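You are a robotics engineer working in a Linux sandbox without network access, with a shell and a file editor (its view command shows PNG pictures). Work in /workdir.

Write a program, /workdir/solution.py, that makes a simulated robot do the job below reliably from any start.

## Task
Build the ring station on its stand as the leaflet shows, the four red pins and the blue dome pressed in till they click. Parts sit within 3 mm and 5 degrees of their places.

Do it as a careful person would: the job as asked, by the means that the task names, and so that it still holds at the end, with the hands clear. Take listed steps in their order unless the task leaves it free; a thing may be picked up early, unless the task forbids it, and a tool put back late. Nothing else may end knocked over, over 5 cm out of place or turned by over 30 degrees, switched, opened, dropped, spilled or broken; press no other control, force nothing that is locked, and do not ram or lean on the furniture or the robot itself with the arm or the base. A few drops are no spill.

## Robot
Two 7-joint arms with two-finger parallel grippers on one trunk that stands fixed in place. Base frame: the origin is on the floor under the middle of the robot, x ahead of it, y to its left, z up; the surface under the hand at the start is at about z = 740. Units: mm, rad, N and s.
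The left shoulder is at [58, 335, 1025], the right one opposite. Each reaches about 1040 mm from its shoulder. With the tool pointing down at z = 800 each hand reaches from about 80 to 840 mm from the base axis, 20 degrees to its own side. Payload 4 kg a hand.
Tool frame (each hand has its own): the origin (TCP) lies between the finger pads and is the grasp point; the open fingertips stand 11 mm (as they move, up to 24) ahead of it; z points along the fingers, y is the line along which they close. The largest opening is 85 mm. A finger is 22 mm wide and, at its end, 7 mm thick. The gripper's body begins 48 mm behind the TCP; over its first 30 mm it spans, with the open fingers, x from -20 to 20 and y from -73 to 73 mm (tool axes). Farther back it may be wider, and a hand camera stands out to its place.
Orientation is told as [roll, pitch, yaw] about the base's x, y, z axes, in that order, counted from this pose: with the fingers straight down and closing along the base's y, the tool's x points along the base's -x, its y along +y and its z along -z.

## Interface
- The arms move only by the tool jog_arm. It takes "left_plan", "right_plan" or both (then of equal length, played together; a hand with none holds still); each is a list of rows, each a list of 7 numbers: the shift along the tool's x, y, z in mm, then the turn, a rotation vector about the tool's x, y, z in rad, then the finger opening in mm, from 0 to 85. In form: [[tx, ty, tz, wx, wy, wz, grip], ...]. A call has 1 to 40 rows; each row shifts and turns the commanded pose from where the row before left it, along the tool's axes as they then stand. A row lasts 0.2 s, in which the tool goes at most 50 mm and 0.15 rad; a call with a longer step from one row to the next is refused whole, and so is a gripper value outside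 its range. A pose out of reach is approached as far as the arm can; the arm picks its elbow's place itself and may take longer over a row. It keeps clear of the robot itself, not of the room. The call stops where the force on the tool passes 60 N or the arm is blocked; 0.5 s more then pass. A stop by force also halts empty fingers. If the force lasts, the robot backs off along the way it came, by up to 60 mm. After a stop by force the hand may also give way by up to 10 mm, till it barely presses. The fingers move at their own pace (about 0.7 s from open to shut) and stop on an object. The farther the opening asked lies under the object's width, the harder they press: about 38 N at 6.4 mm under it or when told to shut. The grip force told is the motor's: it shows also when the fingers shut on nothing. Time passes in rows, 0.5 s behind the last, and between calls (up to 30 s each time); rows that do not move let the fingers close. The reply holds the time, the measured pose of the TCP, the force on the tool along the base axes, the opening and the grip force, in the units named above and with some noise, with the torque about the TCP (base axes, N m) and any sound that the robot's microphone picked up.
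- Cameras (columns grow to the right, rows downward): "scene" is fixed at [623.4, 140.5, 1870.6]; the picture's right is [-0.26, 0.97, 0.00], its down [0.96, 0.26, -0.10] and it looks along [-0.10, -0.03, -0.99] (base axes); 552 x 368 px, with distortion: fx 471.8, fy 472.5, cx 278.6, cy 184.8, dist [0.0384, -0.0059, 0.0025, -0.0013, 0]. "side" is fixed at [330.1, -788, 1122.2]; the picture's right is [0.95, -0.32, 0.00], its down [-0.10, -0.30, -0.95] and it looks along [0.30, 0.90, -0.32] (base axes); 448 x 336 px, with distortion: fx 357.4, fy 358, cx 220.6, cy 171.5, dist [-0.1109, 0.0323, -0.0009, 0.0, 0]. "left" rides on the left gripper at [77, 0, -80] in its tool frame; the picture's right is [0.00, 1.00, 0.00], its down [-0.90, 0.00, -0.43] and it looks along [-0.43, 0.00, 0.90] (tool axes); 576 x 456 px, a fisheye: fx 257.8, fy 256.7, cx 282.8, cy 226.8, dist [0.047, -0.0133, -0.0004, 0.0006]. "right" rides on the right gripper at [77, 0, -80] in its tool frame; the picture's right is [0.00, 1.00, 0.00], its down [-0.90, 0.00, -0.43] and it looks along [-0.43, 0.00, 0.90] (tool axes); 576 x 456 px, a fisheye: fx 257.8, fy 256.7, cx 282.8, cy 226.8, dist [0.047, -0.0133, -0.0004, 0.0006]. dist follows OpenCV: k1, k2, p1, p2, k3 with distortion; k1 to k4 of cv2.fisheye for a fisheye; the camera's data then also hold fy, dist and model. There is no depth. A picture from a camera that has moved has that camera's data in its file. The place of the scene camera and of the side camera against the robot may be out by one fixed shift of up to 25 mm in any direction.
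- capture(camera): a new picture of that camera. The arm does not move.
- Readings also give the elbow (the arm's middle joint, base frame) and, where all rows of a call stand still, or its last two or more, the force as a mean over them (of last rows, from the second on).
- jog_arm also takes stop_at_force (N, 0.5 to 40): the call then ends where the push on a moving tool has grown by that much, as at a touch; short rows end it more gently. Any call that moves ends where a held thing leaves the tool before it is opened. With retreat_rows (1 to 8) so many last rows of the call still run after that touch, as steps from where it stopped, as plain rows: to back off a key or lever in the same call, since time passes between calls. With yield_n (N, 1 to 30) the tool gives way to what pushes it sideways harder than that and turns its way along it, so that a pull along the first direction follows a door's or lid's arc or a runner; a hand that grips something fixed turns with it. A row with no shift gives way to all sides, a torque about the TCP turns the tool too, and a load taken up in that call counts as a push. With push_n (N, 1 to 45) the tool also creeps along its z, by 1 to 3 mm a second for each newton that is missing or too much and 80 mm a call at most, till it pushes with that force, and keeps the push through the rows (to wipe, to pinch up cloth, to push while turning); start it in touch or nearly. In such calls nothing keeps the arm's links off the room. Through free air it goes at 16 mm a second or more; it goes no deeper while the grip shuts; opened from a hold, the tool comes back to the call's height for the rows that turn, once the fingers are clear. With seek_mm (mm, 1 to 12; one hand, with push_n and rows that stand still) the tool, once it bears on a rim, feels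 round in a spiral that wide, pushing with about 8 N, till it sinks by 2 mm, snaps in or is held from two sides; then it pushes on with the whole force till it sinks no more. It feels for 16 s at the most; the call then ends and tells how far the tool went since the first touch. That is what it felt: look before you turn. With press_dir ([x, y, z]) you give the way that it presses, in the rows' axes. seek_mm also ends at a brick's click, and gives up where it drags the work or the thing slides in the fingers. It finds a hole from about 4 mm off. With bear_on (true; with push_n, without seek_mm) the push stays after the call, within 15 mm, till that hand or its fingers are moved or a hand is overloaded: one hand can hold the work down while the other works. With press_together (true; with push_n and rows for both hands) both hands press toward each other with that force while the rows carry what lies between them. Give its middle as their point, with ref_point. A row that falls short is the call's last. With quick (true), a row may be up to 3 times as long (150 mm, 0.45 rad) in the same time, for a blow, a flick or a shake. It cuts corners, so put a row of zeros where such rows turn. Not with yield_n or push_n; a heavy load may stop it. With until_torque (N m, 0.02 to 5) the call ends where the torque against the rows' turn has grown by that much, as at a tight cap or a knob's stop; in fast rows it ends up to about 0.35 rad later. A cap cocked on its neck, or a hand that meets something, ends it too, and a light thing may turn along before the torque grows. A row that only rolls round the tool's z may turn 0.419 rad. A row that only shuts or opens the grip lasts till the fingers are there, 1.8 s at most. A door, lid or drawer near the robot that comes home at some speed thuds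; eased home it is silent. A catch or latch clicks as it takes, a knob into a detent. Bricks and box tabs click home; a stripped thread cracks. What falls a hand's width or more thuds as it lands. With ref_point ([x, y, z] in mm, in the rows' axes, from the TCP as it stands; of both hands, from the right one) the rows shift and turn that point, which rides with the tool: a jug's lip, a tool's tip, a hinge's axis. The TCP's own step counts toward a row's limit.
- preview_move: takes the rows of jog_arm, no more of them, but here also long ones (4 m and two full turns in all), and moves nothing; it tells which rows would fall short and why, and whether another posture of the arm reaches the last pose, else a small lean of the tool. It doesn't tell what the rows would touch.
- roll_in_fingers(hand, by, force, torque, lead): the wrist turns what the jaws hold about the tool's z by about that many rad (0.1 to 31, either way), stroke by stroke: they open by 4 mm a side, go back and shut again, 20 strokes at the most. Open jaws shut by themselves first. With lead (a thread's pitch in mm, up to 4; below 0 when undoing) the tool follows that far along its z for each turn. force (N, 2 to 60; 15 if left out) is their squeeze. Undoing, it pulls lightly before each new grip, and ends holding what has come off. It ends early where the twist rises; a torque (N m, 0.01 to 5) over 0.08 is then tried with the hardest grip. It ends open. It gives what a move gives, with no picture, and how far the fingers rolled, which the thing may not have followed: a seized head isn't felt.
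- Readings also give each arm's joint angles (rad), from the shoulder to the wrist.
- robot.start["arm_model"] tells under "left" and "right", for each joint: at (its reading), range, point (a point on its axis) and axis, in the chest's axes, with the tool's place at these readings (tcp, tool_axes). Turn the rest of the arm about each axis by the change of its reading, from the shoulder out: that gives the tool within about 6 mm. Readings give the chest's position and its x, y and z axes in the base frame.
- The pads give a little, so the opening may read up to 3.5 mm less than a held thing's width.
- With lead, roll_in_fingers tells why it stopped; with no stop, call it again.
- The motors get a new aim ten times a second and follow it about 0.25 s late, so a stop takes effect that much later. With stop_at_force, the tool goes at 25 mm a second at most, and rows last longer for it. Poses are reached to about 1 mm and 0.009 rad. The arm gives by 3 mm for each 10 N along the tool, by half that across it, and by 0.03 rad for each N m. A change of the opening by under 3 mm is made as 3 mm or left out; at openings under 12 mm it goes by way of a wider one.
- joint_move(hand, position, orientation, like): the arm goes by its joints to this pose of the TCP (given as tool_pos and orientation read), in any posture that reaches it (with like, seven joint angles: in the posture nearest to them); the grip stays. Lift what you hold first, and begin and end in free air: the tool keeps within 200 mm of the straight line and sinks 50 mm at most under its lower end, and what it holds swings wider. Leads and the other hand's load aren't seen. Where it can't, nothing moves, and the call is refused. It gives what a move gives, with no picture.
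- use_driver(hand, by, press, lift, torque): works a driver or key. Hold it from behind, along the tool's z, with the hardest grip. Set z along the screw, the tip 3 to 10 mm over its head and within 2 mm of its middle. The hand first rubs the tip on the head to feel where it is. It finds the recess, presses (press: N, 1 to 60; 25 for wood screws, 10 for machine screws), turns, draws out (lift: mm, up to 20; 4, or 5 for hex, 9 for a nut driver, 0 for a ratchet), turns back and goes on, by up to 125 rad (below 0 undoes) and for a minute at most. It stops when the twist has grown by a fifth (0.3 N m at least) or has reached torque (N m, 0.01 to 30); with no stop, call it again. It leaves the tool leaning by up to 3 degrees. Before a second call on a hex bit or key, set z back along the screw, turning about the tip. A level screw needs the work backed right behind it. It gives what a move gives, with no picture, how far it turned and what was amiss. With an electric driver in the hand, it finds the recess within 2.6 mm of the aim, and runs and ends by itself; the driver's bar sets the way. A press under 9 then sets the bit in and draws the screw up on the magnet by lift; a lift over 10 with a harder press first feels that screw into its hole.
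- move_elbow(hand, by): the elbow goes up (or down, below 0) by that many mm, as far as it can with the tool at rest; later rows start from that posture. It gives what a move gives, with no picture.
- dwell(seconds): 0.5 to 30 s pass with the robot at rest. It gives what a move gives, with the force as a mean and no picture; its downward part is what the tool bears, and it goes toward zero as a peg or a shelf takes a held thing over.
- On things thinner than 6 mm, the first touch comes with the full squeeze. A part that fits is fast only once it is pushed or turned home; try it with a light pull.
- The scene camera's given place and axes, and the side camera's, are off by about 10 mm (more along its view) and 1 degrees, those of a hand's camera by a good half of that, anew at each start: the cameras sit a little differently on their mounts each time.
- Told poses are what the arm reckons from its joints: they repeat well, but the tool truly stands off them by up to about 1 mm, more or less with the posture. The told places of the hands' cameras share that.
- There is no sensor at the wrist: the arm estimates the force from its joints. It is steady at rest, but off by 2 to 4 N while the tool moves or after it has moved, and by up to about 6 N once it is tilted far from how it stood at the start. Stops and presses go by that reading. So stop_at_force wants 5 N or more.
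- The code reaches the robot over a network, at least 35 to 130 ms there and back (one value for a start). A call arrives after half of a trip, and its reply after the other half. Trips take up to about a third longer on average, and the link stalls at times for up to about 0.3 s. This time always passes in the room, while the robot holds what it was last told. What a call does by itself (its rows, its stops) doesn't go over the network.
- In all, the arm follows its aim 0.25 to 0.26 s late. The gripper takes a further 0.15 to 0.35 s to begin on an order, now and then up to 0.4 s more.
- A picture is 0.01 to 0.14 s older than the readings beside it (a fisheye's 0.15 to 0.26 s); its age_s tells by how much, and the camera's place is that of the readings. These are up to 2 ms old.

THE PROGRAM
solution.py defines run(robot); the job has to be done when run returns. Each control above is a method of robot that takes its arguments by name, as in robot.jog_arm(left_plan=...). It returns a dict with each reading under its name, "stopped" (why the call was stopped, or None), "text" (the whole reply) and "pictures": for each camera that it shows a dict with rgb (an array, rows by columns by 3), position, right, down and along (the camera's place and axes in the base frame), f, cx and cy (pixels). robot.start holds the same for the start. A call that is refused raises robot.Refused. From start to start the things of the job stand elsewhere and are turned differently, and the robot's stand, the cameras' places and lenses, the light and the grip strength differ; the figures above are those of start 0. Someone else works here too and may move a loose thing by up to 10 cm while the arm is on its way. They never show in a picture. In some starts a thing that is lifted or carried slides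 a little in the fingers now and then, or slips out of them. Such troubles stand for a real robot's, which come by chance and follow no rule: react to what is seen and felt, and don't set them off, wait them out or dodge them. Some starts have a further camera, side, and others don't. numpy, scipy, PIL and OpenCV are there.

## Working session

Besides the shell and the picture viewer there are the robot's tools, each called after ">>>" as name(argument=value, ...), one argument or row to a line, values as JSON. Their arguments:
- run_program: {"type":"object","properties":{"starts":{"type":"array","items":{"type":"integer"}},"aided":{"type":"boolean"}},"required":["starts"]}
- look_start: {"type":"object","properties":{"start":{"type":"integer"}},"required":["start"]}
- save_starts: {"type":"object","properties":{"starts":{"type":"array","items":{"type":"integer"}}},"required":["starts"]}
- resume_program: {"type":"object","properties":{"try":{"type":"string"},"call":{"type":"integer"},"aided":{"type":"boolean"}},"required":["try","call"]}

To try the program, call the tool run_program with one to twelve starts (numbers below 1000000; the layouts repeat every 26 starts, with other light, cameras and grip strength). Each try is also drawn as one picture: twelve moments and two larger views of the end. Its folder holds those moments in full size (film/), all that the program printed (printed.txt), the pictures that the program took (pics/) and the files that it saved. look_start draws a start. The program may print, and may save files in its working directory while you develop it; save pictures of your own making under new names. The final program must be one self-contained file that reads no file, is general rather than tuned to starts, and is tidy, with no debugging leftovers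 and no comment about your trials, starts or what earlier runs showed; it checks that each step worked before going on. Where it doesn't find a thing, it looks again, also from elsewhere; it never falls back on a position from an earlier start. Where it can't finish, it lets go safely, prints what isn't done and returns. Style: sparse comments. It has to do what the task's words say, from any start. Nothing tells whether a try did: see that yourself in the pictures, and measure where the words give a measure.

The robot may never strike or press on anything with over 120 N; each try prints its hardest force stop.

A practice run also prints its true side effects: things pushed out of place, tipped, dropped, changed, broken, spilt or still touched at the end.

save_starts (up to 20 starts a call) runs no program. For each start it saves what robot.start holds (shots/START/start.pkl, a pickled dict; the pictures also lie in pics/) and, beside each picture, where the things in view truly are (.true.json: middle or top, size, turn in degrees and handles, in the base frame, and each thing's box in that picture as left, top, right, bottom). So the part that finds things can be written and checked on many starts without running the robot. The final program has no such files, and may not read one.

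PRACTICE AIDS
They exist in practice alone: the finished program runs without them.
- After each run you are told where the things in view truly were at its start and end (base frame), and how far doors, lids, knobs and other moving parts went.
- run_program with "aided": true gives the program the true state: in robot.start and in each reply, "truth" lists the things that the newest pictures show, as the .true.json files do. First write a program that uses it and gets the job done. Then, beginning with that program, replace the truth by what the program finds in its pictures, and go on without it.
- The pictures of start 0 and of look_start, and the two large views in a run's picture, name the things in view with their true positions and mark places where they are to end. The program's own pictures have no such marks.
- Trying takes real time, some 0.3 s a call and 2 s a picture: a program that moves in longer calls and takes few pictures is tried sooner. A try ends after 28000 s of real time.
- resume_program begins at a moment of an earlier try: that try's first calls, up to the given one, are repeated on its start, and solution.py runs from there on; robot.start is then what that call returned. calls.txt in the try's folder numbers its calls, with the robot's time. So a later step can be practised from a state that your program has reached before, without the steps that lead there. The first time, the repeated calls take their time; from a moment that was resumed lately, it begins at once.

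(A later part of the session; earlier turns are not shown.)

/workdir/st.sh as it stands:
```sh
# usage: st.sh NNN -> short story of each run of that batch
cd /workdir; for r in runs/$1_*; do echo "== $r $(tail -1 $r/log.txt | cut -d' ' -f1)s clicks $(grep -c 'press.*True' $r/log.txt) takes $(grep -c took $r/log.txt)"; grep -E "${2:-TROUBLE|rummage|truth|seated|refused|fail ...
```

>>> run_program(
  starts=[101,102,103,104,105,106,107,108],
)

```text
start 101: the program ran to its end; ended at 960 s after 593 calls; force stops 0; side effects: none; picture: runs/018_start101/film.png
truly, at the start (base frame, mm): grey curved beam middle [477.0, 105.0, 751.0], turned -172.0 degrees; white curved beam middle [589.0, -95.0, 756.0], turned -87.0 degrees; grey curved beam middle [825.0, 459.0, 755.0], turned -108.0 degrees; white curved beam middle [702.0, -138.0, 756.0], turned -95.0 degrees; grey curved beam middle [704.0, 314.0, 755.0], turned 74.0 degrees; white curved beam middle [502.0, -4.0, 752.0], turned 55.0 degrees; grey curved beam middle [781.0, 293.0, 755.0], turned -93.0 degrees; white curved beam middle [781.0, -91.0, 756.0], turned -93.0 degrees; spoke cross middle [668.0, 490.0, 756.0], turned 20.0 degrees; striped drum middle [467.0, 237.0, 753.0], turned 73.0 degrees; red pin middle [669.0, -293.0, 756.0], turned -130.0 degrees; red pin middle [764.0, -316.0, 753.0], turned -118.0 degrees; red pin middle [749.0, -333.0, 750.0], turned -93.0 degrees; red pin middle [815.0, 26.0, 756.0], turned 103.0 degrees; blue dome middle [585.0, -265.0, 760.0], turned 171.0 degrees; ring stand middle [673.0, 100.0, 788.0], turned -90.0 degrees
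truly, at the end (base frame, mm): grey curved beam middle [624.0, 149.0, 787.0], turned 45.0 degrees; white curved beam middle [673.0, 30.0, 801.0], turned 180.0 degrees; grey curved beam middle [722.0, 51.0, 787.0], turned -135.0 degrees; white curved beam middle [604.0, 100.0, 801.0], turned 90.0 degrees; grey curved beam middle [624.0, 51.0, 787.0], turned 135.0 degrees; white curved beam middle [673.0, 169.0, 801.0], turned 0.0 degrees; grey curved beam middle [722.0, 149.0, 787.0], turned -45.0 degrees; white curved beam middle [742.0, 100.0, 801.0], turned -90.0 degrees; spoke cross middle [673.0, 100.0, 788.0], turned 0.0 degrees; striped drum middle [673.0, 100.0, 807.0], turned 74.0 degrees; red pin middle [607.0, 55.0, 796.0], turned -108.0 degrees; red pin middle [739.0, 145.0, 796.0], turned 146.0 degrees; red pin middle [718.0, 34.0, 796.0], turned -94.0 degrees; red pin middle [628.0, 166.0, 796.0], turned 91.0 degrees; blue dome middle [673.0, 100.0, 831.0], turned 37.0 degrees

start 102: the program ran to its end; ended at 961 s after 599 calls; force stops 0; side effects: none; picture: runs/018_start102/film.png
truly, at the start (base frame, mm): grey curved beam middle [539.0, 139.0, 755.0], turned -87.0 degrees; white curved beam middle [447.0, -32.0, 753.0], turned -17.0 degrees; grey curved beam middle [417.0, 184.0, 746.0], turned -130.0 degrees; white curved beam middle [469.0, -260.0, 753.0], turned 91.0 degrees; grey curved beam middle [667.0, 141.0, 755.0], turned -89.0 degrees; white curved beam middle [581.0, -258.0, 756.0], turned 22.0 degrees; grey curved beam middle [737.0, 179.0, 755.0], turned 109.0 degrees; white curved beam middle [814.0, -406.0, 752.0], turned -137.0 degrees; spoke cross middle [736.0, 368.0, 756.0], turned 36.0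 degrees; striped drum middle [490.0, 312.0, 762.0], turned 115.0 degrees; red pin middle [621.0, -197.0, 756.0], turned 100.0 degrees; red pin middle [715.0, -461.0, 756.0], turned -118.0 degrees; red pin middle [637.0, -468.0, 752.0], turned -92.0 degrees; red pin middle [757.0, -267.0, 756.0], turned 93.0 degrees; blue dome middle [514.0, -406.0, 760.0], turned 39.0 degrees; project board middle [628.0, -50.0, 762.0], turned -90.0 degrees
truly, at the end (base frame, mm): grey curved beam middle [673.0, -100.0, 787.0], turned -135.0 degrees; white curved beam middle [623.0, -120.0, 801.0], turned 180.0 degrees; grey curved beam middle [673.0, -2.0, 787.0], turned -45.0 degrees; white curved beam middle [554.0, -50.0, 801.0], turned 90.0 degrees; grey curved beam middle [574.0, -1.0, 787.0], turned 45.0 degrees; white curved beam middle [624.0, 19.0, 801.0], turned 0.0 degrees; grey curved beam middle [574.0, -100.0, 787.0], turned 135.0 degrees; white curved beam middle [693.0, -50.0, 801.0], turned -90.0 degrees; spoke cross middle [624.0, -50.0, 788.0], turned -1.0 degrees; striped drum middle [623.0, -50.0, 807.0], turned 66.0 degrees; red pin middle [690.0, -6.0, 796.0], turned 169.0 degrees; red pin middle [579.0, 16.0, 796.0], turned -147.0 degrees; red pin middle [557.0, -95.0, 796.0], turned 101.0 degrees; red pin middle [668.0, -117.0, 796.0], turned -105.0 degrees; blue dome middle [623.0, -50.0, 831.0], turned 61.0 degrees

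start 103: the program ran to its end; ended at 1062 s after 666 calls; force stops 0; side effects: none; picture: runs/018_start103/film.png
truly, at the start (base frame, mm): grey curved beam middle [487.0, 247.0, 755.0], turned -19.0 degrees; white curved beam middle [539.0, -95.0, 756.0], turned -87.0 degrees; grey curved beam middle [575.0, 401.0, 755.0], turned 168.0 degrees; white curved beam middle [611.0, -297.0, 756.0], turned -125.0 degrees; grey curved beam middle [667.0, 291.0, 755.0], turned -89.0 degrees; white curved beam middle [428.0, -84.0, 747.0], turned -148.0 degrees; grey curved beam middle [501.0, 505.0, 755.0], turned -11.0 degrees; white curved beam middle [419.0, 53.0, 747.0], turned -74.0 degrees; spoke cross middle [757.0, 459.0, 756.0], turned 21.0 degrees; striped drum middle [427.0, 331.0, 753.0], turned -131.0 degrees; red pin middle [525.0, -241.0, 756.0], turned -160.0 degrees; red pin middle [739.0, -59.0, 756.0], turned -179.0 degrees; red pin middle [751.0, -314.0, 756.0], turned -84.0 degrees; red pin middle [742.0, -151.0, 756.0], turned -169.0 degrees; blue dome middle [785.0, -224.0, 758.0], turned -169.0 degrees; project board middle [628.0, 100.0, 762.0], turned -90.0 degrees
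truly, at the end (base frame, mm): grey curved beam middle [671.0, 150.0, 787.0], turned -45.0 degrees; white curved beam middle [691.0, 101.0, 801.0], turned -90.0 degrees; grey curved beam middle [573.0, 52.0, 787.0], turned 135.0 degrees; white curved beam middle [552.0, 101.0, 801.0], turned 90.0 degrees; grey curved beam middle [671.0, 52.0, 787.0], turned -135.0 degrees; white curved beam middle [622.0, 32.0, 801.0], turned 180.0 degrees; grey curved beam middle [573.0, 150.0, 787.0], turned 45.0 degrees; white curved beam middle [622.0, 171.0, 801.0], turned 0.0 degrees; spoke cross middle [622.0, 101.0, 788.0], turned 0.0 degrees; striped drum middle [622.0, 101.0, 807.0], turned -153.0 degrees; red pin middle [688.0, 146.0, 796.0], turned -179.0 degrees; red pin middle [666.0, 35.0, 796.0], turned -131.0 degrees; red pin middle [577.0, 168.0, 796.0], turned 73.0 degrees; red pin middle [555.0, 57.0, 796.0], turned -116.0 degrees; blue dome middle [622.0, 101.0, 831.0], turned 167.0 degrees

start 104: the program ran to its end; ended at 1075 s after 636 calls; force stops 0; side effects: none; picture: runs/018_start104/film.png
truly, at the start (base frame, mm): grey curved beam middle [550.0, 299.0, 755.0], turned 80.0 degrees; white curved beam middle [848.0, -182.0, 747.0], turned 146.0 degrees; grey curved beam middle [454.0, 189.0, 746.0], turned -99.0 degrees; white curved beam middle [631.0, -47.0, 756.0], turned -6.0 degrees; grey curved beam middle [527.0, 518.0, 755.0], turned 128.0 degrees; white curved beam middle [493.0, -139.0, 756.0], turned -43.0 degrees; grey curved beam middle [669.0, 324.0, 755.0], turned 149.0 degrees; white curved beam middle [731.0, -91.0, 756.0], turned -93.0 degrees; spoke cross middle [688.0, 490.0, 756.0], turned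 118.0 degrees; striped drum middle [461.0, 302.0, 758.0], turned 73.0 degrees; red pin middle [668.0, -351.0, 747.0], turned -74.0 degrees; red pin middle [760.0, -328.0, 750.0], turned -59.0 degrees; red pin middle [714.0, -330.0, 747.0], turned -73.0 degrees; red pin middle [818.0, -274.0, 747.0], turned -102.0 degrees; blue dome middle [614.0, -304.0, 760.0], turned 47.0 degrees; ring stand middle [623.0, 100.0, 788.0], turned -90.0 degrees
truly, at the end (base frame, mm): grey curved beam middle [673.0, 51.0, 787.0], turned -135.0 degrees; white curved beam middle [693.0, 100.0, 801.0], turned -91.0 degrees; grey curved beam middle [575.0, 150.0, 787.0], turned 45.0 degrees; white curved beam middle [555.0, 101.0, 801.0], turned 89.0 degrees; grey curved beam middle [674.0, 149.0, 787.0], turned -45.0 degrees; white curved beam middle [624.0, 170.0, 801.0], turned 0.0 degrees; grey curved beam middle [575.0, 51.0, 787.0], turned 135.0 degrees; white curved beam middle [623.0, 31.0, 801.0], turned 179.0 degrees; spoke cross middle [624.0, 100.0, 788.0], turned 90.0 degrees; striped drum middle [624.0, 100.0, 807.0], turned 52.0 degrees; red pin middle [668.0, 34.0, 796.0], turned -131.0 degrees; red pin middle [557.0, 56.0, 796.0], turned -9.0 degrees; red pin middle [580.0, 167.0, 796.0], turned 46.0 degrees; red pin middle [691.0, 145.0, 796.0], turned -130.0 degrees; blue dome middle [624.0, 100.0, 831.0], turned 141.0 degrees

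start 105: the program ran to its end; ended at 1034 s after 646 calls; force stops 0; side effects: none; picture: runs/018_start105/film.png
truly, at the start (base frame, mm): grey curved beam middle [499.0, 20.0, 753.0], turned 179.0 degrees; white curved beam middle [508.0, -260.0, 754.0], turned 164.0 degrees; grey curved beam middle [508.0, 124.0, 751.0], turned 73.0 degrees; white curved beam middle [485.0, -120.0, 747.0], turned -110.0 degrees; grey curved beam middle [682.0, 348.0, 755.0], turned 87.0 degrees; white curved beam middle [763.0, -521.0, 747.0], turned -176.0 degrees; grey curved beam middle [756.0, 185.0, 755.0], turned -179.0 degrees; white curved beam middle [889.0, -345.0, 747.0], turned 88.0 degrees; spoke cross middle [805.0, 337.0, 756.0], turned -111.0 degrees; striped drum middle [630.0, 158.0, 762.0], turned -120.0 degrees; red pin middle [640.0, -366.0, 756.0], turned -53.0 degrees; red pin middle [536.0, -354.0, 756.0], turned -17.0 degrees; red pin middle [578.0, -386.0, 756.0], turned -17.0 degrees; red pin middle [586.0, -464.0, 753.0], turned -57.0 degrees; blue dome middle [645.0, -320.0, 760.0], turned -76.0 degrees; project board middle [678.0, -50.0, 762.0], turned -90.0 degrees
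truly, at the end (base frame, mm): grey curved beam middle [624.0, 0.0, 787.0], turned 45.0 degrees; white curved beam middle [673.0, -119.0, 801.0], turned 180.0 degrees; grey curved beam middle [721.0, -99.0, 787.0], turned -135.0 degrees; white curved beam middle [603.0, -49.0, 801.0], turned 90.0 degrees; grey curved beam middle [722.0, 0.0, 787.0], turned -45.0 degrees; white curved beam middle [742.0, -50.0, 801.0], turned -90.0 degrees; grey curved beam middle [623.0, -98.0, 787.0], turned 135.0 degrees; white curved beam middle [673.0, 20.0, 801.0], turned 0.0 degrees; spoke cross middle [673.0, -49.0, 788.0], turned -90.0 degrees; striped drum middle [672.0, -49.0, 807.0], turned -6.0 degrees; red pin middle [717.0, -116.0, 796.0], turned -78.0 degrees; red pin middle [739.0, -5.0, 796.0], turned 124.0 degrees; red pin middle [606.0, -94.0, 796.0], turned 115.0 degrees; red pin middle [628.0, 17.0, 796.0], turned 123.0 degrees; blue dome middle [673.0, -49.0, 831.0], turned -45.0 degrees

start 106: the program ran to its end; ended at 1271 s after 756 calls; force stops 0; side effects: none; picture: runs/018_start106/film.png
truly, at the start (base frame, mm): grey curved beam middle [468.0, 25.0, 753.0], turned -101.0 degrees; white curved beam middle [516.0, -166.0, 756.0], turned 118.0 degrees; grey curved beam middle [489.0, 432.0, 755.0], turned -72.0 degrees; white curved beam middle [604.0, -214.0, 756.0], turned -78.0 degrees; grey curved beam middle [667.0, 241.0, 755.0], turned -89.0 degrees; white curved beam middle [667.0, -143.0, 756.0], turned -89.0 degrees; grey curved beam middle [592.0, 394.0, 755.0], turned 61.0 degrees; white curved beam middle [834.0, -341.0, 747.0], turned 80.0 degrees; spoke cross middle [745.0, 393.0, 756.0], turned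 -176.0 degrees; striped drum middle [467.0, 293.0, 759.0], turned -114.0 degrees; red pin middle [497.0, -78.0, 756.0], turned 18.0 degrees; red pin middle [495.0, -274.0, 756.0], turned 71.0 degrees; red pin middle [627.0, -358.0, 756.0], turned 63.0 degrees; red pin middle [677.0, -352.0, 756.0], turned 114.0 degrees; blue dome middle [494.0, -328.0, 760.0], turned -147.0 degrees; ring stand middle [623.0, 50.0, 788.0], turned -90.0 degrees
truly, at the end (base frame, mm): grey curved beam middle [673.0, 0.0, 787.0], turned -135.0 degrees; white curved beam middle [624.0, -20.0, 801.0], turned -180.0 degrees; grey curved beam middle [575.0, 0.0, 787.0], turned 135.0 degrees; white curved beam middle [554.0, 49.0, 801.0], turned 90.0 degrees; grey curved beam middle [575.0, 99.0, 787.0], turned 45.0 degrees; white curved beam middle [624.0, 119.0, 801.0], turned 0.0 degrees; grey curved beam middle [673.0, 98.0, 787.0], turned -45.0 degrees; white curved beam middle [693.0, 49.0, 801.0], turned -90.0 degrees; spoke cross middle [624.0, 49.0, 788.0], turned 179.0 degrees; striped drum middle [624.0, 49.0, 807.0], turned 179.0 degrees; red pin middle [579.0, 116.0, 796.0], turned 66.0 degrees; red pin middle [668.0, -17.0, 796.0], turned 108.0 degrees; red pin middle [557.0, 5.0, 796.0], turned 48.0 degrees; red pin middle [690.0, 94.0, 796.0], turned 167.0 degrees; blue dome middle [624.0, 49.0, 831.0], turned -103.0 degrees

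start 107: the program ran to its end; ended at 993 s after 604 calls; force stops 0; side effects: none; picture: runs/018_start107/film.png
truly, at the start (base frame, mm): grey curved beam middle [631.0, 358.0, 755.0], turned -49.0 degrees; white curved beam middle [479.0, -429.0, 756.0], turned -53.0 degrees; grey curved beam middle [488.0, -23.0, 755.0], turned 82.0 degrees; white curved beam middle [603.0, -240.0, 756.0], turned -92.0 degrees; grey curved beam middle [702.0, 109.0, 755.0], turned 30.0 degrees; white curved beam middle [397.0, -278.0, 747.0], turned -112.0 degrees; grey curved beam middle [461.0, 178.0, 752.0], turned 69.0 degrees; white curved beam middle [652.0, -489.0, 752.0], turned 161.0 degrees; spoke cross middle [798.0, 285.0, 754.0], turned 35.0 degrees; striped drum middle [470.0, 308.0, 759.0], turned 162.0 degrees; red pin middle [744.0, -201.0, 756.0], turned -171.0 degrees; red pin middle [702.0, -320.0, 756.0], turned 78.0 degrees; red pin middle [764.0, -423.0, 756.0], turned 140.0 degrees; red pin middle [562.0, -219.0, 756.0], turned -169.0 degrees; blue dome middle [678.0, -199.0, 760.0], turned -137.0 degrees; ring stand middle [623.0, -50.0, 788.0], turned -90.0 degrees
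truly, at the end (base frame, mm): grey curved beam middle [673.0, -99.0, 787.0], turned -135.0 degrees; white curved beam middle [624.0, 19.0, 801.0], turned 0.0 degrees; grey curved beam middle [575.0, -99.0, 787.0], turned 135.0 degrees; white curved beam middle [624.0, -119.0, 801.0], turned -180.0 degrees; grey curved beam middle [575.0, -1.0, 787.0], turned 45.0 degrees; white curved beam middle [554.0, -50.0, 801.0], turned 90.0 degrees; grey curved beam middle [673.0, -1.0, 787.0], turned -45.0 degrees; white curved beam middle [693.0, -50.0, 801.0], turned -90.0 degrees; spoke cross middle [624.0, -50.0, 788.0], turned 0.0 degrees; striped drum middle [623.0, -50.0, 807.0], turned 25.0 degrees; red pin middle [690.0, -5.0, 796.0], turned 169.0 degrees; red pin middle [668.0, -116.0, 796.0], turned 153.0 degrees; red pin middle [579.0, 16.0, 796.0], turned -155.0 degrees; red pin middle [557.0, -95.0, 796.0], turned 93.0 degrees; blue dome middle [624.0, -50.0, 831.0], turned -137.0 degrees

start 108: the program ran to its end; ended at 879 s after 562 calls; force stops 0; side effects: none; picture: runs/018_start108/film.png
truly, at the start (base frame, mm): grey curved beam middle [537.0, 298.0, 755.0], turned 40.0 degrees; white curved beam middle [430.0, 121.0, 747.0], turned 85.0 degrees; grey curved beam middle [518.0, 166.0, 752.0], turned 89.0 degrees; white curved beam middle [628.0, -334.0, 754.0], turned 21.0 degrees; grey curved beam middle [717.0, 291.0, 755.0], turned -89.0 degrees; white curved beam middle [793.0, -125.0, 756.0], turned -101.0 degrees; grey curved beam middle [781.0, 293.0, 755.0], turned -93.0 degrees; white curved beam middle [868.0, -248.0, 753.0], turned -3.0 degrees; spoke cross middle [776.0, 485.0, 756.0], turned 63.0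 degrees; striped drum middle [519.0, 394.0, 759.0], turned -84.0 degrees; red pin middle [674.0, -130.0, 756.0], turned 92.0 degrees; red pin middle [746.0, -356.0, 747.0], turned -176.0 degrees; red pin middle [628.0, -142.0, 756.0], turned 49.0 degrees; red pin middle [504.0, -122.0, 747.0], turned -177.0 degrees; blue dome middle [570.0, -167.0, 760.0], turned 44.0 degrees; ring stand middle [673.0, 100.0, 788.0], turned -90.0 degrees
truly, at the end (base frame, mm): grey curved beam middle [722.0, 149.0, 787.0], turned -45.0 degrees; white curved beam middle [674.0, 30.0, 801.0], turned -180.0 degrees; grey curved beam middle [624.0, 149.0, 787.0], turned 45.0 degrees; white curved beam middle [604.0, 99.0, 801.0], turned 90.0 degrees; grey curved beam middle [625.0, 50.0, 787.0], turned 135.0 degrees; white curved beam middle [742.0, 100.0, 801.0], turned -90.0 degrees; grey curved beam middle [723.0, 51.0, 787.0], turned -135.0 degrees; white curved beam middle [673.0, 169.0, 801.0], turned 0.0 degrees; spoke cross middle [674.0, 100.0, 788.0], turned 91.0 degrees; striped drum middle [674.0, 100.0, 807.0], turned -41.0 degrees; red pin middle [628.0, 166.0, 796.0], turned 82.0 degrees; red pin middle [718.0, 34.0, 796.0], turned -137.0 degrees; red pin middle [739.0, 145.0, 796.0], turned 79.0 degrees; red pin middle [607.0, 55.0, 796.0], turned -130.0 degrees; blue dome middle [673.0, 100.0, 831.0], turned 20.0 degrees
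```

```bash
cd /workdir && ls && cat drops.json && cat resume.txt; W=200 sh st.sh 018 | head -250
```

```text
__pycache__
base.py
build.sh
crop.py
devlib.py
drops.json
dset.py
geo1.py
geo2.py
geo3.py
geo4.py
geo5.py
geo6.py
geolib.py
ks.py
lg.sh
log.txt
mont.py
pics
resume.txt
rs.sh
runs
shots
sim.py
solution.py
src
st.sh
start0
sub.py
t1.py
t10.py
t2.py
t3.py
t4.py
t5.py
t6.py
t7.py
t8.py
t9.py
tr.py
v
why.py
{}
/workdir/runs/015_start25/ck_793.6.pkl
== runs/018_start101 951s clicks 5 takes 18
414 TROUBLE the red pin does not lie as expected
433 TROUBLE the red pin does not lie as expected
621 refused 2 it found no way there; nothing moved [-0.3 1.2 -0 0.6 -0.6 1.4 2.3] [0.1 1.1 0 0.9 -1 1.2 -1.2]
864 TROUBLE the blue dome slipped out of the fingers
890 truth []
890 rummage blue dome [(np.float64(0.91) [621 -194 757]) (np.float64(0.91) [621 -193 757]) (np.float64(0.91) [621 -194 757])]
919   slid 0.73 [0.7 0.1 -0.7 0 8 0.3] apart 2.32
== runs/018_start102 953s clicks 5 takes 18
281 TROUBLE the fingers met something at the white beam
315 truth []
315 rummage grey beam [(np.float64(0.78) [404 19 746]) (np.float64(0.78) [404 19 746]) (np.float64(0.78) [404 19 746])]
345 rummage grey beam [(np.float64(0.69) [406 20 747]) (np.float64(0.69) [406 20 747]) (np.float64(0.69) [406 20 747])]
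789 refused 2 it found no way there; nothing moved [0.4 0.8 0 1.4 -0.5 1.3 2.4] [-0 1.1 0 0.7 -0.9 1.6 -1.1]
931   slid 0.82 [0.1 -0.1 1.5 0 6.7 0.3] apart 1.54
== runs/018_start103 1054s clicks 5 takes 21
217 TROUBLE the grey beam slipped out of the fingers
241 truth []
241 rummage grey beam [(np.float64(0.76) [556 394 755]) (np.float64(0.76) [556 394 755]) (np.float64(0.75) [556 394 755])]
427 refused 2 it found no way there; nothing moved [0.4 1 0.2 1 0 1.5 0.5] [0.8 0.8 0 1.5 1.8 0.4 -2.2]
634 refused 2 it found no way there; nothing moved [0.3 0.5 -0 2.1 -1.2 0.5 -0.9] [0.2 0.7 0 1.7 -1.7 0.6 2.2]
745 refused 2 it found no way there; nothing moved [0.3 0.6 -0 2.1 -1.2 0.5 -0.8] [0.2 0.7 0 1.8 -1.6 0.7 2.4]
890   slid 0.77 [-3.9 0.5 -2.2 0.1 -44.5 -5.7] apart 11.32
893   slid 0.91 [2.7 0.3 -0.9 0.1 18.5 -1.6] apart 5.74
904  wiggle [-0.4 -0 -0.2] [-1.4 -4 9.7] None
916 TROUBLE the blue dome does not sit on its place
946 truth []
946 rummage blue dome [(np.float64(0.59) [628 107 833]) (np.float64(0.59) [628 107 833]) (np.float64(0.59) [628 107 833])]
1000 truth []
1000 rummage blue dome [(np.float64(0.83) [400 -1 747]) (np.float64(0.83) [400 -1 747]) (np.float64(0.83) [400 -1 747])]
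1020   slid 0.78 [1 0 4.5 0 10.6 -0] apart 3.67
1030  wiggle [0.4 -0.1 4.4] [1.4 -1.5 9.9] None
== runs/018_start104 1066s clicks 5 takes 19
243   slid 0.75 [-1.7 -0.6 0.8 -0 0.9 1.9] apart 0.95
448 refused 2 it found no way there; nothing moved [-0.2 0.7 -0 2 -2.4 0.4 -0.2] [0.3 0.7 0 1.5 -1.2 0.5 1.8]
448 refused 1 it found no way there; nothing moved [-0.2 0.7 -0 2 -2.4 0.4 -0.2] [0 0.7 -0 1.8 -1.8 0.4 0.7]
669 truth []
669 rummage red pin [(np.float64(0.75) [403 -6 747]) (np.float64(0.75) [403 -6 747]) (np.float64(0.75) [403 -6 747])]
686 refused 2 it found no way there; nothing moved [1.1 0.5 -0 2.1 1.2 0.5 0.8] [1 0.7 0 1.6 1.7 0.6 -2.2]
757 TROUBLE the red pin does not lie as expected
779 TROUBLE the red pin does not lie as expected
801 TROUBLE the red pin does not lie as expected
817 TROUBLE the red pin does not lie as expected
868 truth []
868 rummage red pin [(np.float64(0.74) [382 17 747]) (np.float64(0.74) [382 17 748]) (np.float64(0.74) [382 17 748])]
1040   slid 0.7 [-0.9 0.2 2.8 -0 4.9 -0.2] apart 1.77
1042   slid 0.67 [0.1 -0 0.7 0 -2 0.7] apart 0.75
== runs/018_start105 1026s clicks 5 takes 17
234 refused 2 it found no way there; nothing moved [0.8 1 -0.2 0.6 0.4 1.6 0.2] [0.2 0.8 0 0.9 -0.1 1 -2.5]
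399   slid 0.79 [-2.1 0.1 -0.6 -0.1 -2.3 0.2] apart 2.19
421 refused 2 it found no way there; nothing moved [0.2 0.9 0 1.2 0.5 1.3 -2.3] [0.8 1.2 0 0.6 0.8 1.8 0.9]
510  wiggle [0.4 0.2 -0.4] [1.4 -2.1 9.7] None
525  wiggle [0.3 0.6 -0.5] [2 -1.2 9.7] None
541  wiggle [1.1 0.4 -0.7] [5.3 -0.7 9.7] None
542 TROUBLE the red pin did not go onto its place
584 truth []
584 rummage red pin [(np.float64(0.75) [460 121 746]) (np.float64(0.75) [460 121 746]) (np.float64(0.75) [460 121 746])]
699  wiggle [0.8 -0.3 -5.8] [2.3 -3 10.1] None
782 truth []
782 rummage red pin [(np.float64(0.76) [458 -1 747]) (np.float64(0.76) [458 -1 747]) (np.float64(0.76) [458 -1 747])]
806 refused 2 it found no way there; nothing moved [0.4 1.1 -0 0.7 -0.2 1.7 2.6] [-0.1 1 0 0.9 -0.9 1.4 -1.1]
958 TROUBLE the fingers met something at the blue dome
982 truth []
982 rummage blue dome [(np.float64(0.93) [645 -320 757]) (np.float64(0.93) [645 -320 757]) (np.float64(0.93) [645 -320 757])]
1001   slid 0.66 [-0.2 0.1 0.6 -0 4.2 0] apart 1.22
1003   slid 0.68 [-0.5 0.1 1.4 -0.1 6.9 0] apart 1.9
== runs/018_start106 1262s clicks 5 takes 18
260 TROUBLE the white beam does not lie as expected
394   slid 0.76 [-1.6 1 2.4 -0 3.4 -2.7] apart 0.89
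411 TROUBLE the white beam does not lie as expected
437 truth []
437 rummage grey beam [(np.float64(0.69) [371 9 746]) (np.float64(0.69) [371 9 746]) (np.float64(0.69) [371 9 746])]
454 TROUBLE the white beam does not lie as expected
481 truth []
481 rummage grey beam [(np.float64(0.73) [371 9 746]) (np.float64(0.73) [371 9 746]) (np.float64(0.73) [371 9 746])]
574  wiggle [0.3 0.5 -0.4] [2.1 -3.1 10.8] None
586  wiggle [0.6 1 -0.5] [1.5 -3.9 9.2] None
601  wiggle [0.6 0.7 0] [2.5 -5 9.2] None
602 TROUBLE the red pin did not go onto its place
650 truth []
650 rummage red pin [(np.float64(0.8) [553 -147 756]) (np.float64(0.8) [553 -147 756]) (np.float64(0.8) [553 -147 756])]
686  wiggle [0.3 1 -0.4] [4.3 -2.3 9.4] None
698  wiggle [0.9 0.7 -0.1] [2.7 -4.4 10.5] None
716  wiggle [1 0 -0.2] [3.5 -3.1 8.7] None
717 TROUBLE the red pin did not go onto its place
766 truth []
766 rummage red pin [(np.float64(0.73) [400 122 747]) (np.float64(0.72) [400 122 747]) (np.float64(0.72) [400 122 747])]
858 TROUBLE the red pin does not lie as expected
883 truth []
883 rummage red pin [(np.float64(0.76) [649 -388 747]) (np.float64(0.75) [649 -388 747]) (np.float64(0.75) [649 -388 747])]
974 refused 2 it found no way there; nothing moved [-0.4 0.7 -0 2 -1.9 0.5 -0.5] [0.3 0.5 0 1.9 -1.6 0.4 2.2]
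1066  wiggle [0.9 1 -20] [0.3 -2.4 10.4] None
1112 TROUBLE the fingers met something at the spoke cross
1136 truth []
1136 rummage spoke cross [(np.float64(0.76) [746 393 756]) (np.float64(0.76) [745 393 756]) (np.float64(0.76) [746 393 756])]
1208  wiggle [0.6 0.2 -22.9] [-3 -0.5 9.9] None
== runs/018_start107 985s clicks 5 takes 19
215  wiggle [0.3 -0 0.9] [-3.8 1.6 8.7] None
660 truth []
660 rummage red pin [(np.float64(0.72) [400 2 747]) (np.float64(0.72) [400 2 747]) (np.float64(0.72) [400 2 747])]
792 truth []
792 rummage red pin [(np.float64(0.71) [392 16 747]) (np.float64(0.71) [392 16 747]) (np.float64(0.71) [392 16 747])]
958   slid 0.75 [-0.6 0 2.6 -0 6.7 0.2] apart 2.07
968  wiggle [-0.5 -0 0.2] [-5.9 -3.2 10] None
== runs/018_start108 870s clicks 5 takes 17
241   slid 0.57 [-0.1 1.2 -1.8 0.1 -0.1 -3.7] apart 1.42
244   slid 0.6 [7.1 0.6 14.6 -0 46.5 -2.2] apart 40.62
247   slid 0.74 [-8.7 0.4 -15.6 0 -48 -1.3] apart 42.64
586 refused 2 it found no way there; nothing moved [0.3 0.9 -0 1.1 -0.4 1.4 2.3] [-0.1 1.1 0 0.7 -0.9 1.5 -1.2]
815  wiggle [0.4 -0 -23.1] [-3.7 -0.5 9.8] None
```

```bash
cd /workdir && wc -l src/*.py && cat build.sh st.sh && cat src/dev.py && ls runs | tail -30
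```

```text
   94 src/a_base.py
  152 src/b_arm.py
   86 src/c_shape.py
  163 src/d_view.py
   51 src/dev.py
  148 src/e_kit.py
  142 src/f_kind.py
  216 src/g_cell.py
  328 src/h_eyes.py
  182 src/i_plan.py
  316 src/j_work.py
   40 src/run_data.py
   18 src/run_t.py
 1936 total
cd /workdir && cat src/a_base.py src/dev.py src/b_arm.py src/c_shape.py src/d_view.py src/e_kit.py src/f_kind.py src/g_cell.py src/h_eyes.py src/i_plan.py src/j_work.py > solution.py && python -m py_compile solution.py && python -m pyflakes solution.py 2>/dev/null; wc -l solution.py
# usage: st.sh NNN -> short story of each run of that batch
cd /workdir; for r in runs/$1_*; do echo "== $r $(tail -1 $r/log.txt | cut -d' ' -f1)s clicks $(grep -c 'press.*True' $r/log.txt) takes $(grep -c took $r/log.txt)"; grep -E "${2:-TROUBLE|rummage|truth|seated|refused|failed|wiggle|slid}" $r/log.txt | sed -E 's/([0-9]\.[0-9])[0-9]([],])/\1\2/g; s/, / /g; s/\.0([] ])/\1/g' | cut -c1-${W:-150}; done
VERBOSE, LOGFILE, SHOTS = 1, open('log.txt', 'w'), []  # DEV
def log(*a, v=0):  # DEV
    a = [np.round(x, 2).tolist() if isinstance(x, (np.ndarray, float, np.floating)) else x for x in a]  # DEV
    print('%.0f' % Arm.clock, *a, file=LOGFILE, flush=True)  # DEV
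def keep(tag, view, items):  # DEV
    if tag:  # DEV
        im = (255 * (np.clip(view.rgb, 0, 255) / 255) ** 0.7).astype(np.uint8)[..., ::-1]  # DEV
        SHOTS.append(['k%03d_%s_%.0f.jpg' % (len(SHOTS), tag, Arm.clock), cv2.resize(im, None, fx=2, fy=2, interpolation=cv2.INTER_CUBIC)])  # DEV
    name, im = SHOTS[-1]  # DEV
    for shape, T in items:  # DEV
        e = view.edges(shape, T, 3)  # DEV
        for p, h in zip((view.project(carry(T, e[4])) + .5) * 2 - .5, (e[2] * np.exp(-.5 * (e[1] / .9) ** 2)).max(1)) if e else []:  # DEV
            cv2.circle(im, (int(p[0] * 16), int(p[1] * 16)), 10, (0, 255, 0) if h > .4 else (255, 0, 255), -1, cv2.LINE_AA, 4)  # DEV
    cv2.imwrite(name, im, [1, 90])  # DEV
    if len(SHOTS) > 1: SHOTS[-2][1] = None  # DEV
import pickle, glob  # DEV
def checkpoint(b):  # DEV
    b.arms[0].pause()  # DEV
    ki = b.kinds.index  # DEV
    d = dict(t=Arm.clock, start={k: v for k, v in b.robot.start.items() if k in ('arm_model', 'chest position')}, bench=b.bench, slid=b.slid, gone=b.gone,  # DEV
             loose=[(ki(p.kind), p.pose, [FLAT, TIPPED, LODGED].index(p.spread) + 10) for p in b.loose], placed=[(ki(p.kind), p.pose) for p in b.placed], fast=[p.fast for p in b.placed],  # DEV
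             arms=[dict(mount=a.mount, stand=a.stand, balance=a.balance, aim=a.aim, grip=a.grip) for a in b.arms], at=b.arms[0].at)  # DEV
    pickle.dump(d, open('ck_%.1f.pkl' % Arm.clock, 'wb'))  # DEV
def resumed(robot):  # DEV
    t = robot.start.get('t', 0)  # DEV
    if t < 1: return None  # DEV
    d = pickle.load(open(open('/workdir/resume.txt').read().strip(), 'rb'))  # DEV
    robot.start.update(d['start'])  # DEV
    b = Builder(robot); b.settle_on(d['bench']); b.slid, b.gone = d['slid'], d['gone']  # DEV
    b.loose = [Part(b.kinds[k], T, [FLAT, TIPPED, LODGED][f - 10] if f > 1 else FLAT if f else TIPPED) for k, T, f in d['loose']]; b.placed = [Part(b.kinds[k], T) for k, T in d['placed']]  # DEV
    for p, f in zip(b.placed, d.get('fast', [True] * 20)): p.fast = f  # DEV
    for a, s in zip(b.arms, d['arms']): a.__dict__.update(s)  # DEV
    b.chart(); return b  # DEV
def checkviews(b, views, point):  # DEV
    ki = b.kinds.index; rep = b.robot.capture(camera='scene'); log('truth', [(t['name'], t['centre'], t.get('yaw'), t.get('tilt')) for t in rep.get('truth', []) if any(k.name.split()[-1] in t['name'] for k in b.wanted()) and np.linalg.norm(np.array(t['centre'][:2]) - point[:2]) < 250 and not any(np.linalg.norm(np.array(t['centre']) - m) < 7 for m in [p.middle for p in b.loose] + [carry(b.stand, p.middle) for p in b.placed])])  # DEV
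    vs = [dict(pose=v.pose, rgb=np.float16(v.rgb), focal=v.focal, centre=v.centre, lens=v.lens, balance=v.balance, size=v.size, depth=np.float16(v.depth), fresh=np.uint8(v.fresh)) for v in views]  # DEV
    pickle.dump(dict(views=vs, point=point, bench=b.bench, slid=b.slid, truth=rep.get('truth'), wanted=[ki(k) for k in b.wanted()], loose=[(ki(p.kind), p.pose) for p in b.loose], placed=[(ki(p.kind), p.pose) for p in b.placed]), open('rum_%.0f.pkl' % Arm.clock, 'wb'))  # DEV
def dev_drop(b, arm, T):  # DEV
    import json  # DEV
    if not hasattr(b, 'rng'): b.rng, b.drops = np.random.default_rng(int(1000 * abs(arm.at[0, 3]) + Arm.clock * 10)), json.load(open('/workdir/drops.json'))  # DEV
    kind = arm.part.kind  # DEV
    if b.rng.random() > b.drops.get(kind.name, 0) or getattr(b, 'dropped', None) == len(b.placed): return  # DEV
    b.dropped = len(b.placed); d = offset(arm.aim, T); way = unit(d[:3] * [1, 1, 0]); back = max(0, b.rng.uniform(-30, 170)); back = min(back, np.linalg.norm(d[:2]))  # DEV
    P = nudged(arm.aim, d * (1 - back / np.linalg.norm(d[:2]))) if back else T  # DEV
    if back: P = b.aloft(arm.body(), pose(-40 * way) @ P)  # DEV
    if arm.chain.posture(b.aloft(arm.body(), P)) is None: return  # DEV
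    b.travel(arm, P); v = way * b.rng.uniform(3, 18) * (back > 0)  # DEV
    if back: arm.line(b.aloft(arm.body(), pose(40 * way) @ P) if 0 else raised(P, b.aloft(arm.body(), pose(4 * v) @ P)[2, 3] - P[2, 3]))  # DEV
    arm.grip = arm.opening + 16; part, arm.part = arm.part, None; arm.follow([pose(v * (i + 1)) @ arm.aim for i in range(4)])  # DEV
    at = arm.at.copy(); arm.pause(1); arm.line(arm.chain.drawn_in(raised(arm.aim, 50))); arm.fingers(0); b.lose(carry(at @ arm.held, kind.middle) * [1, 1, 0] + b.bench[2, 3] * Z)  # DEV
    raise Trouble('DEV drop of %s back %.0f' % (kind.name, back))  # DEV
009_start5
009_start7
010_start7
011_start0
012_start13
012_start18
012_start2
012_start21
012_start23
012_start4
012_start8
013_start1
013_start6
014_start1
014_start13
014_start6
015_start17
015_start25
015_start3
015_start9
016_start25
017_start25
018_start101
018_start102
018_start103
018_start104
018_start105
018_start106
018_start107
018_start108
```

```bash
cd /workdir && cat src/a_base.py src/b_arm.py src/c_shape.py
```

```text
"""Builds the ring station: grey ring, white ring, pins, spoke cross, drum, dome."""
import collections
import functools
import itertools

import cv2
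import numpy as np
from scipy.ndimage import map_coordinates
from scipy.optimize import least_squares
from scipy.spatial.transform import Rotation

X, Y, Z = np.eye(3)
DOWN = np.diag([-1.0, 1.0, -1.0])
TURN = 2 * np.pi


class Trouble(Exception):
    """A step did not work."""


# ---------------------------------------------------------------- poses

def unit(v):
    v = np.asarray(v, float)
    return v / np.maximum(np.linalg.norm(v, axis=-1, keepdims=True), 1e-12)


def rot(v):
    return cv2.Rodrigues(np.asarray(v, float))[0]


def rotvec(R):
    return Rotation.from_matrix(R).as_rotvec()


def pose(p=(0, 0, 0), R=np.eye(3)):
    T = np.eye(4)
    T[:3, :3], T[:3, 3] = R, p
    return T


def spin(v):
    return pose(R=rot(v))


def inv(T):
    return pose(-T[:3, :3].T @ T[:3, 3], T[:3, :3].T)


def carry(T, points):
    return np.asarray(points, float) @ T[:3, :3].T + T[:3, 3]


def nudged(T, d):
    """T shifted by d[:3] and turned by d[3:] about its origin, in the outer axes."""
    return pose(T[:3, 3] + d[:3], rot(d[3:6]) @ T[:3, :3])


def offset(A, B):
    return np.r_[B[:3, 3] - A[:3, 3], rotvec(B[:3, :3] @ A[:3, :3].T)]


def between(A, B, step=40.0):
    """Poses from A (left out) to B, near enough to each other for one row each."""
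    d = offset(A, B)
    n = int(np.ceil(max(np.linalg.norm(d[:3]) / step, np.linalg.norm(d[3:]) / 0.1) - 1e-3))
    return [nudged(A, d * (i + 1) / n) for i in range(n)]


def raised(T, dz):
    return pose(dz * Z) @ T


def heading(v):
    return np.arctan2(v[1], v[0])


def wrap(a, period=TURN):
    return (a + period / 2) % period - period / 2


def polar(radius, angle, z=0.0):
    radius, angle, z = np.broadcast_arrays(radius, angle, z)
    return np.stack([radius * np.cos(angle), radius * np.sin(angle), z], -1).astype(float)


def first(pair):
    return pair[0]


def hand_pose(p, yaw=0.0, lean=(0, 0, 0)):
    return pose(p, rot(lean) @ rot(yaw * Z) @ DOWN)


# ---------------------------------------------------------------- arms

class Chain:
    """Kinematics of one arm."""

    def __init__(self, model, chest):
        self.at = np.array(model["at"])
        self.limit = np.array(model["range"])
        self.point = np.array(model["point"]) + chest
        self.axis = unit(model["axis"])
        self.tool = pose(np.array(model["tcp"]) + chest, np.array(model["tool_axes"]).T)
        self.shoulder, elbow, wrist = self.point[[1, 3, 5]]
        self.span = np.linalg.norm(elbow - self.shoulder) + np.linalg.norm(wrist - elbow)
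        self.wrist = carry(inv(self.tool), wrist)

    def forward(self, q):
        R, t, axes, points = np.eye(3), np.zeros(3), [], []
        for axis, point, angle in zip(self.axis, self.point, q - self.at):
            axes.append(R @ axis)
            points.append(R @ point + t)
            step = rot(axes[-1] * angle)
            R, t = step @ R, step @ (t - points[-1]) + points[-1]
        T = pose(t, R) @ self.tool
        return T, np.vstack([np.cross(axes, T[:3, 3] - np.array(points)).T, np.transpose(axes)])

    def slack(self, T):
        """How much farther the wrist could go from the shoulder."""
        return self.span - np.linalg.norm(carry(T, self.wrist) - self.shoulder)

    def drawn_in(self, T):
        """T, shifted toward the shoulder if it is out of reach."""
        back = unit((self.shoulder - carry(T, self.wrist)) * [1, 1, 0])
        return pose(1.15 * max(0, 7 - self.slack(T)) * back) @ T

    def solve(self, T, swivel):
        q = np.array([0, 0.8, swivel, 1.2, 0, 1.1, 0])
        q[0] = heading(carry(T, self.wrist) - self.shoulder) * self.axis[0, 2]
        now, J = self.forward(q)
        q[6] = offset(now, T)[3:] @ J[3:, 6]
        free, weight = [0, 1, 3, 4, 5, 6], np.array([1, 1, 1, 200, 200, 200])
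        for _ in range(40):
            now, J = self.forward(q)
            miss = offset(now, T) * weight
            if np.abs(miss).max() < 0.1:
                return wrap(q)
            J = J[:, free] * weight[:, None]
            step = np.linalg.solve(J.T @ J + 20 * np.eye(6), J.T @ miss)
            q[free] += step / max(1, np.abs(step).max() / 0.4)
            q[3] = max(q[3], 0.1)
        return None

    def posture(self, T):
        """Joint angles for T with the elbow high, the wrist bent and room left in every joint."""
        if self.slack(T) < 6:
            return None
        q = self.solve(T, 0)
        room = q is not None and (q > self.limit[:, 0] + 0.2).all() and (q < self.limit[:, 1] - 0.2).all()
        return q if room and q[5] > 0.3 and abs(q[6]) < 2.75 else None


class Arm:
    clock = 0  # DEV
    def __init__(self, robot, side):
        self.robot, self.side = robot, side
        self.sign = 1 if side == "left" else -1
        start = robot.start
        self.chain = Chain(start["arm_model"][side], np.array(start["chest position"]))
        self.mount, self.stand = np.eye(4), None
        self.grip, self.balance = 85.0, np.zeros(3)
        self.part = self.grasp = self.gripped = self.held = None
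        self.read(start)
        self.aim = self.at.copy()

    def read(self, reply):
        def value(name):
            return np.array(reply[f"{self.side}_{name}"], float)
        turn = Rotation.from_euler("xyz", value("orientation")).as_matrix()
        self.at = pose(value("tool_pos"), turn @ DOWN)
        self.force, self.q = value("contact_force"), value("joint angles")
        self.opening, self.squeeze = float(value("opening")), float(value("gripper_force"))
        self.text, self.stopped = reply["text"], reply.get("stopped")
        Arm.clock = reply.get("t", 0)  # DEV

    def body(self):
        """Points of the hand and of what it holds, in the tool's frame."""
        return body_points(self.opening, self.part and self.part.kind, self.held)

    def jog(self, rows, **options):
        reply = self.robot.jog_arm(**{self.side + "_plan": rows}, **options)
        self.read(reply)
        return reply

    def follow(self, path, rest=0, **options):
        """Goes through the poses; returns False if it was stopped or fell short."""
        self.stopped = None
        for done in range(0, len(path), 36):
            stops = [self.aim] + path[done:done + 36]
            steps = [inv(a) @ b for a, b in zip(stops, stops[1:])]
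            rows = [[*step[:3, 3], *rotvec(step[:3, :3]), self.grip] for step in steps]
            reply = self.jog(np.array(rows + [[0] * 6 + [self.grip]] * rest).tolist(), **options)
            short = reply["stopped"] or "out of reach" in self.text
            self.aim = (self.at if short else stops[-1]).copy()
            self.mind_load()
            if short:
                return False
        return True

    def mind_load(self):
        if self.part and (self.opening < 1 or "left the tool" in self.text):
            raise Trouble(f"the {self.part.kind.name} slipped out of the fingers")

    def through(self, *poses):
        return self.follow([P for A, B in zip((self.aim, *poses), poses) for P in between(A, B)])

    def line(self, T, step=40.0, **options):
        start, d = self.aim, offset(self.aim, T)
        if self.follow(between(start, T, step), **options):
            return True
        share = (self.at[:3, 3] - start[:3, 3]) @ d[:3] / max(d[:3] @ d[:3], 1e-6)
        halt = nudged(start, d * share)
        if np.abs(offset(halt, self.at) / [3, 3, 3, 0.02, 0.02, 0.02]).max() < 1:
            self.aim = halt
        return False

    def shift(self, v, **options):
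        return self.line(pose(v) @ self.aim, **options)

    def swing(self, T, q, splits=2):
        """Moves through free air by the joints, into a posture like q; in halves if that is refused."""
        angles = Rotation.from_matrix(T[:3, :3] @ DOWN).as_euler("xyz")
        try:
            self.read(self.robot.joint_move(hand=self.side, position=T[:3, 3].tolist(),
                                            orientation=angles.tolist(), like=q.tolist()))
        except self.robot.Refused as why:
            log('refused', splits, why, self.q, q)  # DEV
            middle = (self.q + q) / 2
            return (splits > 0 and self.swing(self.chain.forward(middle)[0], middle, splits - 1)
                    and self.swing(T, q, splits - 1))
        short = self.stopped or np.linalg.norm(offset(T, self.at)[:3]) > 6
        self.aim = (self.at if short else T).copy()
        self.mind_load()
        return not short

    def fingers(self, opening):
        if opening != self.grip:
            self.grip = float(opening)
            self.jog([[0.0] * 6 + [self.grip]] * 2)

    def pause(self, seconds=0.5):
        self.read(self.robot.dwell(seconds=seconds))


# ---------------------------------------------------------------- shapes

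def spaced(a, b, gap):
    """Middles of the pieces of the line a-b."""
    a, b = np.asarray(a, float), np.asarray(b, float)
    n = max(1, round(np.linalg.norm(b - a) / gap))
    return a + np.outer((np.arange(n) + 0.5) / n, b - a)


def circle(radius, n, start=0.0, end=TURN):
    return polar(radius, np.linspace(start, end, n + 1))[:, :2]


def rectangle(x, y):
    return np.array([[-x, -y], [x, -y], [x, y], [-x, y]]) / 2


class Shape:
    """Edge samples (place, direction, both faces' normals, is it sharp) and surface points."""

    def __init__(self, gap=2.0):
        self.gap = gap
        self.edges, self.skin = np.zeros((0, 13)), np.zeros((0, 3))

    def edge(self, places, direction, first, second, sharp):
        columns = np.broadcast_arrays(places, direction, first, second)
        self.edges = np.vstack([self.edges, np.c_[(*columns, np.full(len(places), sharp))]])

    def ring(self, at, radius, first, second, sharp=True):
        angle = np.linspace(0, TURN, max(12, round(TURN * radius / self.gap)), endpoint=False)
        self.edge(at + polar(radius, angle), polar(1, angle + TURN / 4),
                  polar(first[0], angle, first[1]), polar(second[0], angle, second[1]), sharp)
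        return self

    def hole(self, at, radius, facing=1):
        return self.ring(np.array(at, float), radius, (0, facing), (0, facing))

    def lathe(self, profile, at=(0, 0, 0), facets=36):
        """Solid of revolution; the profile (radius, height) runs upward along the outside."""
        profile, at = np.array(profile, float), np.array(at, float)
        ways = unit(np.diff(profile, axis=0))
        normals = ways[:, ::-1] * [1, -1]
        angle = np.linspace(0, TURN, facets, endpoint=False)
        for i, (way, normal) in enumerate(zip(ways, normals)):
            if i:
                self.ring(at + profile[i, 1] * Z, profile[i, 0], normals[i - 1], normal, way @ ways[i - 1] < 0.5)
            for r, z in spaced(profile[i], profile[i + 1], self.gap):
                around = np.linspace(0, TURN, int(TURN * r / self.gap) + 3)
                self.skin = np.vstack([self.skin, at + polar(r, around, z)])
                if normal[0] > 0.05:
                    self.edge(at + polar(r, angle, z), polar(way[0], angle, way[1]),
                              polar(normal[0], angle - np.pi / facets, normal[1]),
                              polar(normal[0], angle + np.pi / facets, normal[1]), False)
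        return self

    def prism(self, outline, low, high):
        """Upright prism over a counter-clockwise outline."""
        corners = np.c_[outline, np.zeros(len(outline))]
        ways = unit(np.roll(corners, -1, 0) - corners)
        normals = np.cross(ways, Z)
        levels = np.linspace(low, high, int((high - low) / self.gap) + 2)
        skin = [self.skin]
        for i, corner in enumerate(corners):
            places = spaced(corner, corners[(i + 1) % len(corners)], self.gap)
            self.edge(places + high * Z, ways[i], normals[i], Z, True)
            self.edge(places + low * Z, ways[i], normals[i], -Z, True)
            if ways[i] @ ways[i - 1] < 0.8:
                self.edge(spaced(corner + low * Z, corner + high * Z, self.gap), Z,
                          normals[i - 1], normals[i], True)
            skin += [places + level * Z for level in levels]
        grid = itertools.product(*(np.arange(a, b, self.gap) for a, b in zip(outline.min(0), outline.max(0))))
        border = outline.astype(np.float32)
        face = np.array([(*p, 0) for p in grid if cv2.pointPolygonTest(border, p, False) >= 0])
        self.skin = np.vstack(skin + [face + high * Z, face + low * Z])
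        return self

    def seen_from(self, eye):
        edges = self.edges
        toward = unit(eye - edges[:, :3])
        first, second = (toward * edges[:, 6:9]).sum(1), (toward * edges[:, 9:12]).sum(1)
        outline = first * second < 0
        crease = (edges[:, 12] > 0) & (first > 0) & (second > 0)
        keep = outline | crease
        return edges[keep, :3], edges[keep, 3:6], outline[keep]
```

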